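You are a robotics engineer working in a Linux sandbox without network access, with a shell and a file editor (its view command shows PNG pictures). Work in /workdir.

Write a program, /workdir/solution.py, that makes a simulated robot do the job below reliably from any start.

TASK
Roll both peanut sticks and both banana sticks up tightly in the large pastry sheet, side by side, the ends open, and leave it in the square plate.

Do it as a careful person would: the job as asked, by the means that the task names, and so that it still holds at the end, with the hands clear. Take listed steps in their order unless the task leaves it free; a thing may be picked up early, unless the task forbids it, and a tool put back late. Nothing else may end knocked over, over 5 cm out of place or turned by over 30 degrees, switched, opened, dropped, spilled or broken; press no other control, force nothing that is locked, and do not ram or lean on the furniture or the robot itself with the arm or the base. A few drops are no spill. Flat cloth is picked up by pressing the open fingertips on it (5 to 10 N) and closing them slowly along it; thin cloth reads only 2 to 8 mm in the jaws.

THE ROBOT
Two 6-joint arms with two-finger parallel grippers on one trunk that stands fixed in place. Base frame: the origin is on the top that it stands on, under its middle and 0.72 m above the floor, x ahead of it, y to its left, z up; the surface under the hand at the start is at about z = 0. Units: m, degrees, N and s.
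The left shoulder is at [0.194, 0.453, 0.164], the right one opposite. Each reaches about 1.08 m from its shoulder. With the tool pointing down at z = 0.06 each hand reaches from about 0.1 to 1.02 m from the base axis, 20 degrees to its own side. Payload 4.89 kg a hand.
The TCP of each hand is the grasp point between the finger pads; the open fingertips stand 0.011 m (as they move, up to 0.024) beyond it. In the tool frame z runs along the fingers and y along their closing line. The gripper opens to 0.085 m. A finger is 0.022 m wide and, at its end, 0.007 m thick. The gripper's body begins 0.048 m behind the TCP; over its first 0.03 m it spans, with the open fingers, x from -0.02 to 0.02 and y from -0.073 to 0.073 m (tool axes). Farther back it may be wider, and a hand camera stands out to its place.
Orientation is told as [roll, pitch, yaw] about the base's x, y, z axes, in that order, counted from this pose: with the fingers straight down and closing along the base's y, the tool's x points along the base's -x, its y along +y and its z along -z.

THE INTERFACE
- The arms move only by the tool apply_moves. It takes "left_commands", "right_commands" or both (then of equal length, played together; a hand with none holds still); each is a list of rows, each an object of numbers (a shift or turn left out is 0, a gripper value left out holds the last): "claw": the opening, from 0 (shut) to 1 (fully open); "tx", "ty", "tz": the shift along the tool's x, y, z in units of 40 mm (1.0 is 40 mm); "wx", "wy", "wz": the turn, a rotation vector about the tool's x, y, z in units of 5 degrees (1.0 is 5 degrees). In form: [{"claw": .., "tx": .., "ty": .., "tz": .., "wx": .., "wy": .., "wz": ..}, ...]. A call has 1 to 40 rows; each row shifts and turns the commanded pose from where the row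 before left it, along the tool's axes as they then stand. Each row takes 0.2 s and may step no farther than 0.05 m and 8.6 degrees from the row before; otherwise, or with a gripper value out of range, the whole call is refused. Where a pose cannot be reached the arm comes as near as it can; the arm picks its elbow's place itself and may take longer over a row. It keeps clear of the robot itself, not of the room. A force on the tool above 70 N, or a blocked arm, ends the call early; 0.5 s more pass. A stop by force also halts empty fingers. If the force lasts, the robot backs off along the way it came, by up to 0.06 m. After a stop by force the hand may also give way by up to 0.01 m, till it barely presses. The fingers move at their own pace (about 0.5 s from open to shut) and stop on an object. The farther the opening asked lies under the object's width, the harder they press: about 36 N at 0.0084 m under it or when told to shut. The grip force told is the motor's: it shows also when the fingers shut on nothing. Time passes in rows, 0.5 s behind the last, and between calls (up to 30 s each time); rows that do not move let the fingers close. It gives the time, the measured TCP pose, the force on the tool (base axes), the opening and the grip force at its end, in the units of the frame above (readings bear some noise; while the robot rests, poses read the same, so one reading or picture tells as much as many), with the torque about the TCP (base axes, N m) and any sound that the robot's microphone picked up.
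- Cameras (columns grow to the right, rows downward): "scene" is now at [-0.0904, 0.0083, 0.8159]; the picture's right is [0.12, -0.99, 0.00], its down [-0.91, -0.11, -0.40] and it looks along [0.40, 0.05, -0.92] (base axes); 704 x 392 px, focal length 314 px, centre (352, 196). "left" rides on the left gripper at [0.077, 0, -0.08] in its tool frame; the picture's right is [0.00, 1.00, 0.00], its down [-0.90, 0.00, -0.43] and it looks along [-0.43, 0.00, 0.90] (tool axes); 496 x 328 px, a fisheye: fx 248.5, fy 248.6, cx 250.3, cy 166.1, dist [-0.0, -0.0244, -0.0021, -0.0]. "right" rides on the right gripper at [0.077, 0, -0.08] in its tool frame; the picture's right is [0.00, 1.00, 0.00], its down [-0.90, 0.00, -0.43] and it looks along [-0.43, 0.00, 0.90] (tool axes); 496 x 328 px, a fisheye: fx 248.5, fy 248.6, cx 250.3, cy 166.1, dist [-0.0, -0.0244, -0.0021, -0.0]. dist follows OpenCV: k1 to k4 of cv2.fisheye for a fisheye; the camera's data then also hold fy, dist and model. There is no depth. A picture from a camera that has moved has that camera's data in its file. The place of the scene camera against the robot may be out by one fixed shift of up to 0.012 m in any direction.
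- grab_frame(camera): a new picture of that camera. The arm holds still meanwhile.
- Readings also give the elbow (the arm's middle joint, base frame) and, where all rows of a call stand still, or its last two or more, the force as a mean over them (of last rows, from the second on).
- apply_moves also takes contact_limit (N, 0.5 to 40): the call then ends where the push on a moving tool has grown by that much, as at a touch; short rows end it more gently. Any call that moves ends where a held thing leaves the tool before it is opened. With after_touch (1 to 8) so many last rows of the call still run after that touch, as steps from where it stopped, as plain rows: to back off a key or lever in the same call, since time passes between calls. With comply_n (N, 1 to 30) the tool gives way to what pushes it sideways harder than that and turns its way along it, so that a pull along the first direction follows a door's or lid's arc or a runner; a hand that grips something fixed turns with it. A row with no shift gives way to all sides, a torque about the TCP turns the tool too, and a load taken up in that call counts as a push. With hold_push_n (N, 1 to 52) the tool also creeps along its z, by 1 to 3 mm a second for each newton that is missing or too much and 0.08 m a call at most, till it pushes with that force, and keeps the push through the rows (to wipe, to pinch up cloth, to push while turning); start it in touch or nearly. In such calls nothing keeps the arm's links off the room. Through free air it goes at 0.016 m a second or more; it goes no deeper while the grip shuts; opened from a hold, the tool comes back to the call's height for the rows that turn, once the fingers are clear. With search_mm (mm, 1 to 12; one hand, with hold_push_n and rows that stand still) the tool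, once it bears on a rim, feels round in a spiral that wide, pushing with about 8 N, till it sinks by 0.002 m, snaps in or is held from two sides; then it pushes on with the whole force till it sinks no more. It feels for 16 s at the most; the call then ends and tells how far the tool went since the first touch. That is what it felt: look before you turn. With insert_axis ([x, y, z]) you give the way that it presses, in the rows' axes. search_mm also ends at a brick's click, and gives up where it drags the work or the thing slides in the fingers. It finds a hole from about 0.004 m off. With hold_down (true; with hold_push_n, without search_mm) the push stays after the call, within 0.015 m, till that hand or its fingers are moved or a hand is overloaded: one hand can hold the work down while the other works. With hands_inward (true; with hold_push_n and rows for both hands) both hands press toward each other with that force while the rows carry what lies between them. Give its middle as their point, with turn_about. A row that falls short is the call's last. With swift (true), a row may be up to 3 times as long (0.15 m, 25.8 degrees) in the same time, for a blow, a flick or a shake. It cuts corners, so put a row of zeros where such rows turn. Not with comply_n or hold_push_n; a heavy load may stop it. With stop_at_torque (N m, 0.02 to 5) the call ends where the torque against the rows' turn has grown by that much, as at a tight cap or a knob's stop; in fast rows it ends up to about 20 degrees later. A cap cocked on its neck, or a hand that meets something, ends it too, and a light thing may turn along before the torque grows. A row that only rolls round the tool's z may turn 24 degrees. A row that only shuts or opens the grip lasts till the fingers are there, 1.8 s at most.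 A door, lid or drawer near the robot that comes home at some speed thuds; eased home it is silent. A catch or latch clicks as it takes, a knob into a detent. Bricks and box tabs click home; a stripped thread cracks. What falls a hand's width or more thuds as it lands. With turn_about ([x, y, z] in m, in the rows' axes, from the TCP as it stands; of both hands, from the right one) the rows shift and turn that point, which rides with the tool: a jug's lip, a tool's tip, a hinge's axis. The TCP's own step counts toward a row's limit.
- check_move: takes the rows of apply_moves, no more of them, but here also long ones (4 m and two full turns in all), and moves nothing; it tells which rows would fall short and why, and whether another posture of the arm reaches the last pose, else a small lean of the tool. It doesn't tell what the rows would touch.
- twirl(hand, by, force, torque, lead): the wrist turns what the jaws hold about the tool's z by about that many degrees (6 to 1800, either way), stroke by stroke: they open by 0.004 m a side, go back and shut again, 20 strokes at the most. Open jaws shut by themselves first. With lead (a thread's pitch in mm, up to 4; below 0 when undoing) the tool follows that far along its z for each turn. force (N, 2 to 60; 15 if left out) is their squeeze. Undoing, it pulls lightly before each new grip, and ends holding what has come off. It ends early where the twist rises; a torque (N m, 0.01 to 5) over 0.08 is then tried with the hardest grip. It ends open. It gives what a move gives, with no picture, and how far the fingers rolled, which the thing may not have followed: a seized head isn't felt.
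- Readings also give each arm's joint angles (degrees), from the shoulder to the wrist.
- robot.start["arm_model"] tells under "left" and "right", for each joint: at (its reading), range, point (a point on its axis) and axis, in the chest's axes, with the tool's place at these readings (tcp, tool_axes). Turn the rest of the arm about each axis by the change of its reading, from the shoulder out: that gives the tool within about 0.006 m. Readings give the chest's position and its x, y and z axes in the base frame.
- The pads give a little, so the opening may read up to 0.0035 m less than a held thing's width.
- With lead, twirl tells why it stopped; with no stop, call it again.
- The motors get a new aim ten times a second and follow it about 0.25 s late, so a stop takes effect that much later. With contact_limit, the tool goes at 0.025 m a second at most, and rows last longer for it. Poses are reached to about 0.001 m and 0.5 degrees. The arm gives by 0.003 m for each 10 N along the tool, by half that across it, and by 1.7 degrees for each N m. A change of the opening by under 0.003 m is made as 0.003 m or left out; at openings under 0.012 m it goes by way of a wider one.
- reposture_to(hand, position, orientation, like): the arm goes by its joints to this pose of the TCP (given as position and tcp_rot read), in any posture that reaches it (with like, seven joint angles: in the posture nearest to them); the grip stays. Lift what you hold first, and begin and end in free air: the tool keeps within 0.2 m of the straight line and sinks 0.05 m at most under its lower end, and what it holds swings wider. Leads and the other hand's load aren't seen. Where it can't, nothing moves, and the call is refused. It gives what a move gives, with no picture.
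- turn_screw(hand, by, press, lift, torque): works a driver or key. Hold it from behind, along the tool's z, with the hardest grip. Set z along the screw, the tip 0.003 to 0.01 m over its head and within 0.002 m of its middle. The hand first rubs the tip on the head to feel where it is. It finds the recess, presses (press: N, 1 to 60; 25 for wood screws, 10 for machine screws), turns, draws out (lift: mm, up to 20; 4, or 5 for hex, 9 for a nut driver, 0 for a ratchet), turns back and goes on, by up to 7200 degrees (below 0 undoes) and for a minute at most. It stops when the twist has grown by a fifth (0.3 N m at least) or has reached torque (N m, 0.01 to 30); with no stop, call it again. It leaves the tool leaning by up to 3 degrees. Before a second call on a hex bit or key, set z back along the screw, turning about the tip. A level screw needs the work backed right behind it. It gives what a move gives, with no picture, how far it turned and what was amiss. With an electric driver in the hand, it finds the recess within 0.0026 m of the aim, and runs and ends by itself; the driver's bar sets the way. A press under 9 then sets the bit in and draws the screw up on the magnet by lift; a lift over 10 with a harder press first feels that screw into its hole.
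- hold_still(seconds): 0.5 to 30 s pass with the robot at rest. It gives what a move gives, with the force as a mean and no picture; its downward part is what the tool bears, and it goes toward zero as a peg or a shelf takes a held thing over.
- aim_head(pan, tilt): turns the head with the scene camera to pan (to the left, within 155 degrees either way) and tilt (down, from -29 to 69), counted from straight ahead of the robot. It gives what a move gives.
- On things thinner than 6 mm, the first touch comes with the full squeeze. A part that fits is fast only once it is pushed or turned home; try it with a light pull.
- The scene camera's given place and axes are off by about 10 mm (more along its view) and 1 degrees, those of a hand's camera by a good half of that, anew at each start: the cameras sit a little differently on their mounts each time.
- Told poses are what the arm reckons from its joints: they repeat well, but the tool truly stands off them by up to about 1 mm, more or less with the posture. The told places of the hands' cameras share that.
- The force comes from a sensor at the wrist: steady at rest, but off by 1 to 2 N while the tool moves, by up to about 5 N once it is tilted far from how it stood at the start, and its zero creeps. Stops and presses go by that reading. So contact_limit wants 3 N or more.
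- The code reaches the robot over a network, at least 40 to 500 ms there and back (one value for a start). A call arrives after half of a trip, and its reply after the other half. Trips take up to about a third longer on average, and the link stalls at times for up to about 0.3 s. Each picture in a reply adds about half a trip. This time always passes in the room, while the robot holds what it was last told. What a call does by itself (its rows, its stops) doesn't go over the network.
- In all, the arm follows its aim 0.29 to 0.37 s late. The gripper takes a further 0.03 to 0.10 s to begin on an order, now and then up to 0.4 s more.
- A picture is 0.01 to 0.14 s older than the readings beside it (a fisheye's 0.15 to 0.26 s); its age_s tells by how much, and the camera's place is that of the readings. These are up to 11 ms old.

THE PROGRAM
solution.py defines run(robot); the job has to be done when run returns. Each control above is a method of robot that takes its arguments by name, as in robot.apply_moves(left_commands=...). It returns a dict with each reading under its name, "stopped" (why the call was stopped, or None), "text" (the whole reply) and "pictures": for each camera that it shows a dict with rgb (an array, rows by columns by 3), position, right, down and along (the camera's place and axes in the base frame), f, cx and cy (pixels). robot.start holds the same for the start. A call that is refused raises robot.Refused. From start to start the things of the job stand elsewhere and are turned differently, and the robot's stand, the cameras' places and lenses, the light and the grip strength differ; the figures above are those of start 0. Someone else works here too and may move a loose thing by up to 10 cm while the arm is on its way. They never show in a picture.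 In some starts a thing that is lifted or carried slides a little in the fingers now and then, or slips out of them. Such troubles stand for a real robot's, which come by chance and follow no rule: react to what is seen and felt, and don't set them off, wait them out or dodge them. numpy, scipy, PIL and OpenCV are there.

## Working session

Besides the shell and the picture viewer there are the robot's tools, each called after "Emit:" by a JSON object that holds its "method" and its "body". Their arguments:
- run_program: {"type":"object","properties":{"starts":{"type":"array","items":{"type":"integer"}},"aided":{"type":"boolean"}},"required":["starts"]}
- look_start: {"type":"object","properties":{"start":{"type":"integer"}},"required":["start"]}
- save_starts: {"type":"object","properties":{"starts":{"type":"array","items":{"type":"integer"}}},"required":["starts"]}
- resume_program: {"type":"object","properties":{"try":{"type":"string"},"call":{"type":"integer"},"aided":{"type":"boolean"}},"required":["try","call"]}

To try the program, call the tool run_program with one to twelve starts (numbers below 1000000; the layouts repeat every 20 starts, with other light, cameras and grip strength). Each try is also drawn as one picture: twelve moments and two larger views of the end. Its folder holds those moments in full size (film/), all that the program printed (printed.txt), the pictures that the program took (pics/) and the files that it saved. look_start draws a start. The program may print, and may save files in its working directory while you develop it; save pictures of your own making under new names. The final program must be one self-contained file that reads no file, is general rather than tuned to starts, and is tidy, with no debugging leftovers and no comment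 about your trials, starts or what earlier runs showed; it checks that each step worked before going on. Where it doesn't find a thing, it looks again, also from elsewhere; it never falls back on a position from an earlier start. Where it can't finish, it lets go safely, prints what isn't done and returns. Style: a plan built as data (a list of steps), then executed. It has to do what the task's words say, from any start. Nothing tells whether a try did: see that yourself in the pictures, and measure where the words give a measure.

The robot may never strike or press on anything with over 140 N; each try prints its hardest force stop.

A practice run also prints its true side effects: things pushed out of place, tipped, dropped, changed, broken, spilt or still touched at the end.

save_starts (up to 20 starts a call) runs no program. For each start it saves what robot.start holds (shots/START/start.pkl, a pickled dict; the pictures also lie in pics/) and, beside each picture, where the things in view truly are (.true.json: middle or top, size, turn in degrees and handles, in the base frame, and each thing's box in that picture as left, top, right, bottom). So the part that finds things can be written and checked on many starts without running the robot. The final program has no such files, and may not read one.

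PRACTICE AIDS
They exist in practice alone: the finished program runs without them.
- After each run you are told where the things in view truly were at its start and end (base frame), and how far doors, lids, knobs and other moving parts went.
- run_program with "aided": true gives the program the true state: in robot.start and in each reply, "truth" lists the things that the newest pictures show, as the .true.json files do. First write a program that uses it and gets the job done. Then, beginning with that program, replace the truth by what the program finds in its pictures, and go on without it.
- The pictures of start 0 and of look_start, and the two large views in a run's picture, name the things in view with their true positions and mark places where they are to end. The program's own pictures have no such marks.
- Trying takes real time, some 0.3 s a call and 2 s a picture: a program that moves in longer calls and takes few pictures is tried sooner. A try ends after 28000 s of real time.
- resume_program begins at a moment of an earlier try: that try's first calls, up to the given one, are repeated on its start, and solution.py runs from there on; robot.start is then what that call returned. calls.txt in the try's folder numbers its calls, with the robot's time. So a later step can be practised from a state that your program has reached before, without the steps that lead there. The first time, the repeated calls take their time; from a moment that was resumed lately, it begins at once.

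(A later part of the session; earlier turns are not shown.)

```bash
cd /workdir; cat dev/b.sh; cat dev/s/a_base.py dev/s/b_vision.py
```

```text
#!/bin/bash
# b.sh [final]: build solution.py
cd /workdir/dev/s; if [ "$1" = final ]; then cat a_base.py b_vision.py c_hand.py d_job.py; else cat a_base.py b_vision.py c_hand.py d_job.py hook.py "$@"; fi > ../../solution.py
python3 -m py_compile ../../solution.py && (python3 -m pyflakes ../../solution.py 2>/dev/null; wc -l ../../solution.py; date)
"""Roll two peanut sticks and two banana sticks up in a pastry sheet and leave the roll in the plate.

The left hand does the work and finds things with its own camera. It lays the sheet so that one end
hangs over the board's edge, crimps a lip into the other, piles the four sticks side by side across
it, winds both ends round them and carries the roll to the plate.

Lengths are in mm, angles in degrees and forces in N; places are given in the base frame.
"""
import re
from collections import namedtuple
from functools import partial
from itertools import combinations_with_replacement, product

import cv2
import numpy as np
from scipy.optimize import least_squares
from scipy.spatial.transform import Rotation

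UP = np.array([0.0, 0.0, 1.0])
POINTING_DOWN = np.diag([-1.0, 1.0, -1.0])
OPEN = 85.0
HEAD_ASIDE = {'pan': 60, 'tilt': 60}

STICK_LENGTH, STICK_WIDTH = 95.0, 16.0
STICK_GRIP = {'peanut': 15.5, 'banana': 15.0}  # opening for each stick at which the jaws hold it gently
STICK_SIGHT = 12.0  # height of the part of a stick that a camera sees from above
FLOOR, BOARD, SHEET, RIM = 4.0, 8.0, 9.0, 34.0  # heights: tray's and plate's floor, board, sheet, plate's rim
PILE_TOP = SHEET + 2 * STICK_WIDTH
OVERHANG = 14.5  # of the sheet over the board's edge, enough to get a finger under it
LIP = 14.5  # width of the lip that is crimped into the sheet
INNER_FLAP = 72.0  # goes up one side of the pile and over its top


class Failed(Exception):
    """A step could not be done."""


# ---------------------------------------------------------------------------------------- geometry

def sin(angle):
    return np.sin(np.radians(angle))


def cos(angle):
    return np.cos(np.radians(angle))


def heading(yaw):
    return np.array([cos(yaw), sin(yaw), 0.0])


def bearing(vector):
    return np.degrees(np.arctan2(vector[1], vector[0]))


def nearest(angle, to, period=180):
    """The angle that equals the given one, but for whole periods, and lies nearest to another."""
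    return to + (angle - to + period / 2) % period - period / 2


def raised(point, z):
    return np.array([point[0], point[1], z], float)


def apart(a, b):
    return np.hypot(a[0] - b[0], a[1] - b[1])


def turn(axis, angle):
    return Rotation.from_rotvec(np.asarray(axis, float) * np.radians(angle)).as_matrix()


class Box(namedtuple('Box', 'centre yaw length width')):
    """A level rectangle whose length runs along its yaw."""

    def local(self, points):
        """Coordinates of the points along and across the box."""
        offset = np.asarray(points)[..., :2] - self.centre[:2]
        return offset @ heading(self.yaw)[:2], offset @ heading(self.yaw + 90)[:2]

    def point(self, along, across=0.0):
        return self.centre + heading(self.yaw) * along + heading(self.yaw + 90) * across

    def outside(self, points):
        """How far the points lie outside the outline; below zero within it."""
        along, across = self.local(points)
        return np.maximum(abs(along) - self.length / 2, abs(across) - self.width / 2)

    def facing(self, yaw):
        """The same rectangle, with that side as its length which runs nearest to the yaw."""
        new = nearest(self.yaw, yaw, 90)
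        if round((new - self.yaw) / 90) % 2:
            return Box(self.centre, new, self.width, self.length)
        return self._replace(yaw=new)


def box_around(points, z):
    centre, (length, width), yaw = cv2.minAreaRect(np.float32(points[:, :2]))
    box = Box(raised(centre, z), yaw, length, width)
    return box if length >= width else box.facing(yaw + 90)


# ------------------------------------------------------------------------------------------ vision

def is_green(hue, saturation, value):
    return saturation * (1 - abs(hue - 120) / 60) > np.where(value > 0.97, 0.045, 0.09)


# Tests on hue (degrees), saturation and value (0 to 1). Glare washes colours out, hence the second bounds.
COLOURS = {
    'board': lambda h, s, v: is_green(h, s, v) & (v > 0.15),
    'plate': lambda h, s, v: (abs(h - 197) < 19) & (s > 0.35) & (v > 0.2),
    'tray': lambda h, s, v: (abs(h - 255) < 32) & (s > 0.1) & (s < 0.62) & (v > 0.15),
    'peanut': lambda h, s, v: (abs(h - 23) < 11) & (s > 0.38) & (v > 0.2),
    'banana': lambda h, s, v: (abs(h - 50) < 14) & (s > np.where(v > 0.97, 0.24, 0.33)) & (v > 0.25),
    'sheet': lambda h, s, v: (s < np.where(abs(h - 45) < 30, 0.33, 0.16)) & ~is_green(h, s, v) & (v > 0.33),
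}


class View:
    """A picture and the place of its camera, corrected by a shift and a turn in the camera's axes."""

    def __init__(self, picture, mount=np.zeros(6), hidden=()):
        self.picture, self.hidden = picture, hidden
        told = np.array([picture['right'], picture['down'], picture['along']], float).T
        self.origin = np.array(picture['position']) * 1000 + told @ mount[:3]
        self.axes = told @ Rotation.from_rotvec(np.radians(mount[3:])).as_matrix()
        self.focal = np.array([picture['f'], picture.get('fy', picture['f'])])
        self.middle = np.array([picture['cx'], picture['cy']])
        self.angles = np.linspace(0, 1.45, 600)
        if picture.get('model') == 'fisheye':
            self.radii = self.angles * np.polyval([*picture['dist'][::-1], 1], self.angles ** 2)
        else:
            self.radii = np.tan(self.angles)

    def pixels(self, points):
        seen = (points - self.origin) @ self.axes
        aside = np.hypot(seen[..., 0], seen[..., 1]) + 1e-9
        radius = np.interp(np.arctan2(aside, seen[..., 2]), self.angles, self.radii)
        return self.middle + self.focal * seen[..., :2] * (radius / aside)[..., None]

    def points(self, pixels, z):
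        """Where the rays through the pixels meet the level z."""
        flat = (pixels - self.middle) / self.focal
        radius = np.hypot(flat[..., 0], flat[..., 1]) + 1e-9
        angle = np.interp(radius, self.radii, self.angles)
        rays = np.concatenate([flat * (np.sin(angle) / radius)[..., None], np.cos(angle)[..., None]], -1)
        rays = rays @ self.axes.T
        return self.origin + rays * ((z - self.origin[2]) / rays[..., 2])[..., None]

    def visible(self):
        """The pixels that show the room: inside the lens's circle and not behind a finger."""
        rows, columns = self.picture['rgb'].shape[:2]
        mask = np.zeros((rows, columns), np.uint8)
        mask[1:-1, 1:-1] = 1
        if self.picture.get('model') == 'fisheye':
            y, x = np.mgrid[:rows, :columns]
            mask[np.hypot(x - self.middle[0], y - self.middle[1]) > 0.98 * columns / 2] = 0
        for corners in self.hidden:
            cv2.fillConvexPoly(mask, cv2.convexHull(np.int32(self.pixels(corners))), 0)
        return mask


class Chart:
    """A view redrawn from straight above at the level z, one pixel to the mm, sorted by colour."""

    def __init__(self, view, centre, z, reach=200):
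        self.view, self.z = view, z
        self.corner = np.asarray(centre[:2], float) - reach
        x, y = np.mgrid[:2 * reach, :2 * reach]
        self.places = np.dstack([x + self.corner[0], y + self.corner[1], np.full(x.shape, z)])
        source = np.float32(view.pixels(self.places))
        smooth = cv2.GaussianBlur(np.float32(view.picture['rgb']) / 255, (0, 0), 0.7)
        self.hsv = cv2.cvtColor(cv2.remap(smooth, source, None, cv2.INTER_LINEAR), cv2.COLOR_RGB2HSV)
        self.visible = cv2.remap(view.visible(), source, None, cv2.INTER_NEAREST) > 0

    def mask(self, *colours):
        return np.any([COLOURS[colour](*cv2.split(self.hsv)) for colour in colours], 0) & self.visible

    def patches(self, mask, least, close=3, thin=3):
        """The mask's patches of at least that area, with gaps closed and slivers cut; largest first."""
        mask = np.uint8(mask)
        for operation, size in ((cv2.MORPH_CLOSE, close), (cv2.MORPH_OPEN, thin)):
            mask = cv2.morphologyEx(mask, operation, cv2.getStructuringElement(cv2.MORPH_ELLIPSE, (size, size)))
        _, labels, stats, _ = cv2.connectedComponentsWithStats(mask)
        areas = stats[:, cv2.CC_STAT_AREA]
        return [labels == i for i in np.argsort(-areas) if i and areas[i] >= least]

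    def outline(self, patch):
        """The points of the patch's outer edge, where that is really seen."""
        contours, _ = cv2.findContours(np.uint8(patch), cv2.RETR_EXTERNAL, cv2.CHAIN_APPROX_NONE)
        y, x = max(contours, key=len)[:, 0].T
        clear = cv2.erode(np.uint8(self.visible), np.ones((7, 7)), borderValue=0)[x, y] > 0
        return self.places[x[clear], y[clear]]

    def seen_whole(self, patch):
        return cv2.erode(np.uint8(self.visible), np.ones((5, 5)), borderValue=0)[patch].all()


def spot_board(chart):
    """The board roughly, from the green that shows on both sides of the sheet, or None."""
    greens = [chart.places[patch] for patch in chart.patches(chart.mask('board'), 1500, thin=9)]
    for first, second in combinations_with_replacement(greens, 2):
        box = box_around(np.vstack([first, second]), BOARD)
        if 170 < box.width and box.length < 250:
            return box.facing(0)
    return None


def board_outline(chart):
    """The outline of the board together with the sheet on it, or None."""
    green = chart.mask('board')
    for patch in chart.patches(chart.mask('board', 'sheet'), 15000, close=5, thin=15):
        box = box_around(chart.places[patch], chart.z)
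        if 0.1 < green[patch].mean() < 0.8 and 150 < box.width and box.length < 300:
            return chart.outline(patch)
    return None


def find_board(chart, board):
    """Where a board of known size now lies, or None."""
    outline = board_outline(chart)
    if outline is None:
        return None
    rough = box_around(outline, BOARD)

    def made(x):
        return board._replace(centre=raised(x, BOARD), yaw=x[2])

    fit = min((least_squares(lambda x: made(x).outside(outline), [*box.centre[:2], nearest(box.yaw, 0, 90)],
                             loss='cauchy') for box in (board, rough)), key=lambda fit: fit.cost)
    return made(fit.x) if np.mean(abs(fit.fun) < 4) > 0.5 else None


def calibrate(views, near):
    """How the camera truly sits on the hand, and the board: what makes all views agree. Else None."""
    sights = []
    for view in views:
        outline = board_outline(Chart(view, near, BOARD))
        if outline is not None:
            rough = box_around(outline, BOARD).facing(0)
            along, across = rough.local(outline)
            straight = (abs(along) < rough.length / 2 - 10) | (abs(across) < rough.width / 2 - 10)
            sights.append((view.picture, view.pixels(outline[straight][::3])))
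    if len(sights) < 3:
        return None

    def board(x):
        return Box(raised(x[6:], BOARD), *x[8:])

    def misses(x):
        outlines = [View(picture, x[:6]).points(pixels, BOARD) for picture, pixels in sights]
        return np.concatenate([board(x).outside(np.vstack(outlines)), x[:3] / 4, x[3:6] / 0.4])

    fit = least_squares(misses, [0] * 6 + [*rough.centre[:2], *rough[1:]], loss='soft_l1')
    return (fit.x[:6], board(fit.x)) if np.median(abs(fit.fun)) < 1 else None


def pastry_outline(chart, near, within=70):
    """The outline of the largest piece of pastry near a point, with whatever lies on it, or None."""
    for patch in chart.patches(chart.mask('sheet', 'peanut', 'banana'), 3500, thin=13):
        points = chart.places[patch]
        if np.hypot(*(points - near)[:, :2].T).min() < within and chart.mask('sheet')[patch].mean() > 0.5:
            outline = chart.outline(patch)
            if len(outline) > 200:
                return outline
    return None


def long_sides(outline):
    """The strip between the two parallel lines on which most of an outline lies."""
    middle = outline.mean(0)
    best = (0, None)
    for yaw in np.arange(0, 180, 1.0):
        votes, edges = np.histogram((outline - middle) @ heading(yaw + 90), np.arange(-150, 151))
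        votes = np.convolve(votes, [1, 2, 2, 1], 'same')
        low, high = np.argmax(votes[:140]), 160 + np.argmax(votes[160:])
        if votes[low] * votes[high] > best[0]:
            centre = middle + heading(yaw + 90) * (edges[low] + edges[high]) / 2
            best = (votes[low] * votes[high], Box(centre, yaw, 0, high - low))
    rough = best[1]
    sides = outline[abs(abs(rough.local(outline)[1]) - rough.width / 2) < 4]

    def made(x):
        return Box(rough.point(0, x[0]), x[1], 0, x[2])

    return made(least_squares(lambda x: abs(made(x).local(sides)[1]) - x[2] / 2, [0, rough.yaw, rough.width],
                              loss='cauchy', f_scale=0.7).x)


def with_ends(strip, outline):
    """The strip cut off where its middle line leaves the outline, or None if an end is hidden."""
    along, across = strip.local(outline)
    ends = [along[(abs(across) < 14) & (along * side > 0)] for side in (-1, 1)]
    if min(map(len, ends)) < 10:
        return None
    low, high = map(np.median, ends)
    return strip._replace(centre=strip.point((low + high) / 2), length=high - low)


def find_sheet(chart, near):
    """The spread sheet and whether it has a lip, to which its yaw then points; or None."""
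    outline = pastry_outline(chart, near)
    sheet = None if outline is None else with_ends(long_sides(outline), outline)
    if sheet is None or not (105 < sheet.width < 145 and 160 < sheet.length < 225):
        return None
    along, across = sheet.local(outline)
    dents = []  # a lip stands farther in at its middle than near its corners
    for side in (-1, 1):
        corners = side * along[(side * along > 60) & (abs(abs(across) - 0.38 * sheet.width) < 8)]
        dents.append(np.median(corners) - sheet.length / 2 if len(corners) else 0)
    return sheet._replace(yaw=sheet.yaw + 180 * (dents[0] > dents[1])), max(dents) > 3.5


def find_roll(chart, near, within):
    """The rolled-up sheet, or None."""
    for patch in chart.patches(chart.mask('sheet'), 3500, close=5, thin=25):
        outline = chart.outline(patch)
        if chart.seen_whole(patch) and apart(outline.mean(0), near) < within:
            roll = with_ends(long_sides(outline), outline)
            if roll and 30 < roll.width < 72 and 105 < roll.length < 155:
                return roll
    return None


def find_plate(chart):
    """The plate's rim, fitted as a square with rounded corners, or None."""
    for patch in chart.patches(chart.mask('plate'), 15000, close=5, thin=9):
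        outline = chart.outline(patch)
        hull = cv2.convexHull(np.float32(outline[:, :2]))
        outline = outline[[cv2.pointPolygonTest(hull, tuple(point), True) < 3 for point in outline[:, :2]]]

        def misses(x):
            along, across = Box(raised(x, 0), x[2], 0, 0).local(outline)
            return (abs(along) ** x[4] + abs(across) ** x[4]) ** (1 / x[4]) - x[3] / 2

        rough = box_around(outline, chart.z)
        fit = min((least_squares(misses, [*rough.centre[:2], yaw, rough.length, 3], loss='cauchy', f_scale=2,
                                 bounds=([-np.inf] * 4 + [2.3], [np.inf] * 4 + [8])) for yaw in (0, 30, 60)),
                  key=lambda fit: fit.cost)
        if 200 < fit.x[3] < 340 and np.mean(abs(fit.fun) < 4) > 0.7:
            return Box(raised(fit.x, FLOOR), nearest(fit.x[2], 0, 90), fit.x[3], fit.x[3])
    return None


def plate_contents(chart, plate):
    """The points of the plate's well on which something lies."""
    well = np.hypot(*plate.local(chart.places)) < 0.36 * plate.length
    patches = chart.patches(well & chart.visible & ~chart.mask('plate'), 150, thin=5)
    return chart.places[np.any(patches, 0)] if patches else np.zeros((0, 3))


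def stick_from(points):
    """The straight bar that a cloud of points makes."""
    middle = points.mean(0)
    direction = np.linalg.eigh(np.cov(points[:, :2].T))[1][:, 1]
    bar = Box(middle, nearest(bearing(direction), 0), 0, 0)
    along, across = bar.local(points)
    low, high = np.percentile(along, [1, 99])
    return Box(bar.point((low + high) / 2), bar.yaw, (high - low) / 0.98, across.std() * 12 ** 0.5)


def two_sticks_from(points):
    """The two bars that best make up a cloud of points."""
    along, across = stick_from(points).local(points)
    choices = []
    for first in (across > 0, along > 0, along * across > 0):
        for _ in range(5):
            if not 0.2 < first.mean() < 0.8:
                break
            bars = [stick_from(points[first]), stick_from(points[~first])]
            out = [bar._replace(length=STICK_LENGTH - STICK_WIDTH, width=0).outside(points) for bar in bars]
            first = out[0] < out[1]
        else:
            choices.append((np.mean(np.minimum(*out) ** 2), bars))
    return min(choices, key=lambda choice: choice[0])[1] if choices else []


def ground_under(chart, stick):
    """The height of what a stick lies on, told from the colour around it."""
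    ring = (abs(stick.outside(chart.places) - 6) < 3) & chart.visible
    shares = {FLOOR: chart.mask('tray')[ring].mean(), SHEET: chart.mask('board', 'sheet')[ring].mean(), 0.0: 0.2}
    return max(shares, key=shares.get)


def find_sticks(chart, kind, ground_at):
    """All sticks of a kind that lie wholly in view; their centres are given on the ground under them."""
    bars = []
    for patch in chart.patches(chart.mask(kind), 600, close=7, thin=7):
        if chart.seen_whole(patch):
            points = chart.places[patch]
            whole = stick_from(points)
            single = whole.width < 1.5 * STICK_WIDTH and whole.length < 1.25 * STICK_LENGTH
            bars += [whole] if single else two_sticks_from(points)
    # A part of something longer in the same colours, such as a wooden handle, is no stick.
    longer = [patch for patch in chart.patches(chart.mask('peanut', 'banana'), 600, close=9, thin=5)
              if not chart.seen_whole(patch) or box_around(chart.places[patch], 0).length > 1.3 * STICK_LENGTH]
    sticks = []
    for bar in bars:
        if 0.82 < bar.length / STICK_LENGTH < 1.25 and 0.55 < bar.width / STICK_WIDTH < 1.5:
            ground = ground_at(bar) or ground_under(chart, bar)
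            if ground or not any((bar.outside(chart.places[patch]) < 0).any() for patch in longer):
                centre = chart.view.points(chart.view.pixels(bar.centre), ground + STICK_SIGHT)
                sticks.append(bar._replace(centre=raised(centre, ground)))
    return sticks
```

```bash
cd /workdir; cat dev/s/c_hand.py dev/s/hook.py
```

```text
# ------------------------------------------------------------------------------------------ motion

# A pose of the TCP and an opening, to be reached in at least so many rows of at most so many mm.
Aim = namedtuple('Aim', 'position axes opening rows pace', defaults=(OPEN, 1, 40.0))


def pointing(yaw, lean=0.0):
    """The tool's axes with the fingers down; a lean tips the hand's body along the yaw."""
    return turn(UP, yaw) @ turn([0, 1, 0], lean) @ POINTING_DOWN


def finger_reach(opening):
    """How far the fingertips, which swing on links, stand beyond the TCP."""
    return np.sqrt(57.1 ** 2 - (opening / 2 - 5) ** 2) - 32.5


def tips_at(point, axes, opening, **timing):
    """The aim that puts the middle between the fingertips at the point."""
    return Aim(point - axes[:, 2] * finger_reach(opening), axes, opening, **timing)


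def corners_at(point, yaw, lean, opening, **timing):
    """The aim that puts the lowest corners of the leaning fingers on both sides of the point."""
    axes = pointing(yaw, lean)
    return tips_at(point + 3 * heading(yaw) + 11 * axes[:, 0], axes, opening, **timing)


class Section:
    """An upright plane in which the jaws open. Places in it are a distance along its yaw and a height."""

    def __init__(self, origin, yaw):
        self.origin, self.yaw = raised(origin, 0), yaw

    def distance(self, point):
        return (point - self.origin) @ heading(self.yaw)

    def at(self, distance, z, opening, tilt=0.0, finger=0, **timing):
        """The aim with the fingertips there; finger -1 or 1 puts the near or the far one there instead.

        A tilt tips the hand's body toward larger distances.
        """
        tipped = turn(heading(self.yaw + 90), tilt)
        point = self.origin + distance * heading(self.yaw) + z * UP
        point -= finger * opening / 2 * tipped @ heading(self.yaw)
        return tips_at(point, tipped @ pointing(nearest(self.yaw + 90, -30)), opening, **timing)


def split(start, way):
    """One aim for each row of a way."""
    steps = []
    for aim in way:
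        shift = aim.position - start.position
        swing = Rotation.from_matrix(start.axes.T @ aim.axes).as_rotvec(degrees=True)
        most = 23 if np.allclose([*shift, *swing[:2]], 0, atol=1e-7) else 8.4
        count = int(np.ceil(max(aim.rows, np.linalg.norm(shift) / aim.pace, np.linalg.norm(swing) / most) - 1e-6))
        for part in np.arange(1, count + 1) / count:
            axes = start.axes @ Rotation.from_rotvec(swing * part, degrees=True).as_matrix()
            steps.append(Aim(start.position + shift * part, axes, aim.opening))
        start = aim
    return steps


class Hand:
    """One arm, its gripper and its camera."""

    def __init__(self, robot, side):
        self.robot, self.side = robot, side
        self.mount = np.zeros(6)
        self.reply = robot.start
        self.aim = self.measured(OPEN)

    @property
    def width(self):
        return self.reply[f'{self.side}_width'] * 1000

    @property
    def grip(self):
        return self.reply[f'{self.side}_finger_force']

    @property
    def yaw(self):
        return nearest(bearing(self.aim.axes[:, 1]) - 90, -50, 360)

    def holds(self):
        return self.grip > 0.7 and self.width > 0.4

    def measured(self, opening):
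        axes = Rotation.from_euler('xyz', self.reply[f'{self.side}_tcp_rot'], degrees=True).as_matrix()
        return Aim(np.array(self.reply[f'{self.side}_position']) * 1000, axes @ POINTING_DOWN, opening)

    def commands(self, steps):
        rows = []
        for last, step in zip([self.aim, *steps], steps):
            shift = last.axes.T @ (step.position - last.position) / 40
            swing = Rotation.from_matrix(last.axes.T @ step.axes).as_rotvec(degrees=True) / 5
            values = np.round([*shift, *swing, np.clip(step.opening / OPEN, 0, 1)], 7).tolist()
            rows.append(dict(zip(('tx', 'ty', 'tz', 'wx', 'wy', 'wz', 'claw'), values)))
        return {f'{self.side}_commands': rows}

    def reaches(self, *way):
        steps = split(self.aim, way)
        steps = steps[::-int(np.ceil(len(steps) / 40))][::-1]
        return 'every row is in reach' in self.robot.check_move(**self.commands(steps))['text']

    def move(self, *way, holding=False, **options):
        """Follow a way. False if it ended early, at a touch or because what it was holding got lost."""
        steps = split(self.aim, way)
        for _ in range(12):
            batch, steps = steps[:40], steps[40:]
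            self.reply = self.robot.apply_moves(**self.commands(batch), **options)
            stop, short = self.reply['stopped'], 'short by' in self.reply['text']
            row = re.search(r'row (\d+)', stop or '')
            done = min(int(row[1]), len(batch)) if row else len(batch)
            self.settle(batch[done - 1], bool(stop) or short or 'hold_push_n' in options)
            if short:
                raise Failed('a pose was out of reach')
            if holding and not self.holds():
                return False
            if stop and 'left the tool' in stop:
                steps = split(self.aim, batch[done:] + steps)
            elif stop and 'contact_limit' in options:
                return False
            elif stop:
                raise Failed(stop)
            if not steps:
                return True
        raise Failed('the arm keeps stopping')

    def settle(self, aim, interrupted):
        """Keep track of the commanded pose, from which the next rows count."""
        measured = self.measured(aim.opening)
        free = np.linalg.norm(self.reply[f'{self.side}_contact_force']) < 2.5
        astray = (np.linalg.norm(measured.position - aim.position) > 0.9
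                  or Rotation.from_matrix(measured.axes.T @ aim.axes).magnitude() > np.radians(0.9))
        self.aim = measured if interrupted or free and astray else aim

    def route(self, aim):
        """A way through free air to the aim, which turns the wrist the way round that its range allows."""
        here = self.aim._replace(opening=aim.opening, rows=1, pace=40.0)
        way = [here._replace(position=raised(here.position, 85))] if here.position[2] < 75 else []
        swing = nearest(bearing(aim.axes[:, 1]) - 90, -50, 360) - self.yaw
        if abs(swing) > 100:
            way += [(way or [here])[0]._replace(axes=turn(UP, swing * part) @ here.axes) for part in (0.5, 1)]
        return [*way, aim]

    def look(self):
        """A picture from the hand's camera, without the parts that the fingers hide."""
        position, axes = self.aim[:2]
        reach, half = finger_reach(self.width), self.width / 2
        profile = ((0, reach), (9, reach), (-2, reach - 36), (24, reach - 36), (20, -50), (-18, -50))
        fingers = [position + np.array([(x, side * (half + y), z) for x in (-12, 12) for y, z in profile]) @ axes.T
                   for side in (-1, 1)]
        return View(self.robot.grab_frame(camera=self.side)['pictures'][self.side], self.mount, fingers)

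    def look_from(self, aim):
        """Go there, come to rest and look."""
        self.move(*self.route(aim), aim._replace(rows=2))
        return self.look()

    def look_at(self, point, distance, yaw):
        """Look down on a point, leaning the hand where the arm needs the room; None if out of reach."""
        for lean in (0, 20, 28, 36, 44):
            axes = pointing(yaw, lean)
            aim = Aim(point - axes @ [12, 0, distance], axes)
            if self.reaches(*self.route(aim)):
                return self.look_from(aim)
        return None


# ======== development hooks
import builtins, pickle, sys, traceback, time
_LOG = open('log.txt', 'w')
np.set_printoptions(suppress=True, precision=1, linewidth=200)
def _log(*a): builtins.print(*a, file=_LOG, flush=True)
def print(*a): _log('!!', *a); builtins.print(*a)
def _who(): 
    f = sys._getframe(2); o = []
    while f and f.f_code.co_name not in ('carry_out', 'run') and len(o) < 9:
        if not f.f_code.co_name.startswith(('_', '<')): o.append(f.f_code.co_name)
        f = f.f_back
    return o[0] + ('<' + o[-1] if len(o) > 1 else '') if o else ''
def _fmt(v):
    if isinstance(v, Box): return f'B({v.centre[0]:.1f},{v.centre[1]:.1f},{v.centre[2]:.0f} y{v.yaw:.1f} {v.length:.1f}x{v.width:.1f})'
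    if isinstance(v, (list, tuple)): return '[' + ' '.join(map(_fmt, v)) + ']'
    if isinstance(v, np.ndarray): return str(v) if v.size < 9 else f'<{len(v)}>'
    if isinstance(v, (float, np.floating)): return f'{v:.2f}'
    return str(v)
class _Spy:
    def __init__(s, r): s._r = r; s.n = 0; s.start = r.start; s.Refused = r.Refused; s.truth = None
    def __getattr__(s, name):
        f = getattr(s._r, name)
        def call(**k):
            L = f(**k); s.n += 1
            if name == 'apply_moves':
                h = 'left' if 'left_commands' in k else 'right'
                extra = {a: b for a, b in k.items() if 'commands' not in a}
                _log(f"[{s.n}] {sys._getframe(2).f_code.co_name} {h[0]}{len(k[h+'_commands'])} t={L['time_s']} p={np.array(L[h+'_position'])*1000} r={L[h+'_tcp_rot']} F={L[h+'_contact_force']} w={L[h+'_width']*1000:.1f} g={L[h+'_finger_force']}", (L['stopped'] or '')[:110], *[l[:200] for l in L['text'].split('\n') if 'short by' in l or 'sound' in l])
            elif name == 'check_move':
                if 'every row is in reach' not in L['text']: _log(f'[{s.n}] check<{sys._getframe(2).f_code.co_name}', L['text'][:130].replace('\n', ' '))
            elif name == 'grab_frame':
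                s.truth = L.get('truth')
                T = s.truth.get('things') if isinstance(s.truth, dict) else s.truth
                o = []
                for t in T or []:
                    if t['name'].endswith('stick'): o.append(f"{t['name'][0]}{np.array(t['centre'])*1000}y{t['yaw']:.0f}" + (f"/{t['tilt']}" if t['tilt'] > 4 else ''))
                    if t['name'].endswith('sheet'): o.append(str(np.round(np.array(t['own_corners']) * 1000).astype(int).tolist()).replace(' ', ''))
                _log(f'[{s.n}] pic', *o)
            return L
        return call
_look = Hand.look
def _look2(self):
    v = _look(self); name = f"v{self.robot.n:03d}_{_job.step}"
    cv2.imwrite(name + '.png', v.picture['rgb'][:, :, ::-1]); pickle.dump((v.picture, self.mount, v.hidden, self.robot.truth), open(name + '.pkl', 'wb'))
    return v
Hand.look = _look2
_search = Job.search
def _search2(self, what, *a):
    r = _search(self, what, *a); _log('    seen', what, _fmt(r)); return r
Job.search = _search2
_carry = carry_out
def carry_out(job, step):
    global _job
    _job = job; job.step = step.action.__name__
    _log('==', step.title, 'call', job.robot.n)
    pickle.dump({k: (tuple(v) if isinstance(v, Box) else v) for k, v in dict(vars(job), mount=job.hand.mount).items() if k not in ('robot', 'hand')}, open(f'state{job.robot.n:03d}.pkl', 'wb'))
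    r = _carry(job, step)
    if job.step == 'survey': _log('    mount', job.hand.mount, _fmt(job.board), _fmt(job.plate))
    if job.step == 'find_filling': _log('    places', job.stick_places)
    if job.step == 'choose_landing': _log('    landing', _fmt(job.landing))
    return r
_run = run
def run(robot):
    try:
        _run(_Spy(robot))
        h = _job.hand
        if _job.roll is not None and _job.step == 'serve' and _job.in_plate(_job.roll):
            _job.step = 'endview'; az = nearest(_job.roll.yaw, 123); d = heading(az)
            aim = Aim(raised(_job.roll.centre + d * 90, 90), turn(np.cross(UP, d), 20) @ pointing(az + 180))
            if h.reaches(aim): h.look_from(aim)
    except Exception:
        _log(traceback.format_exc()); raise
```

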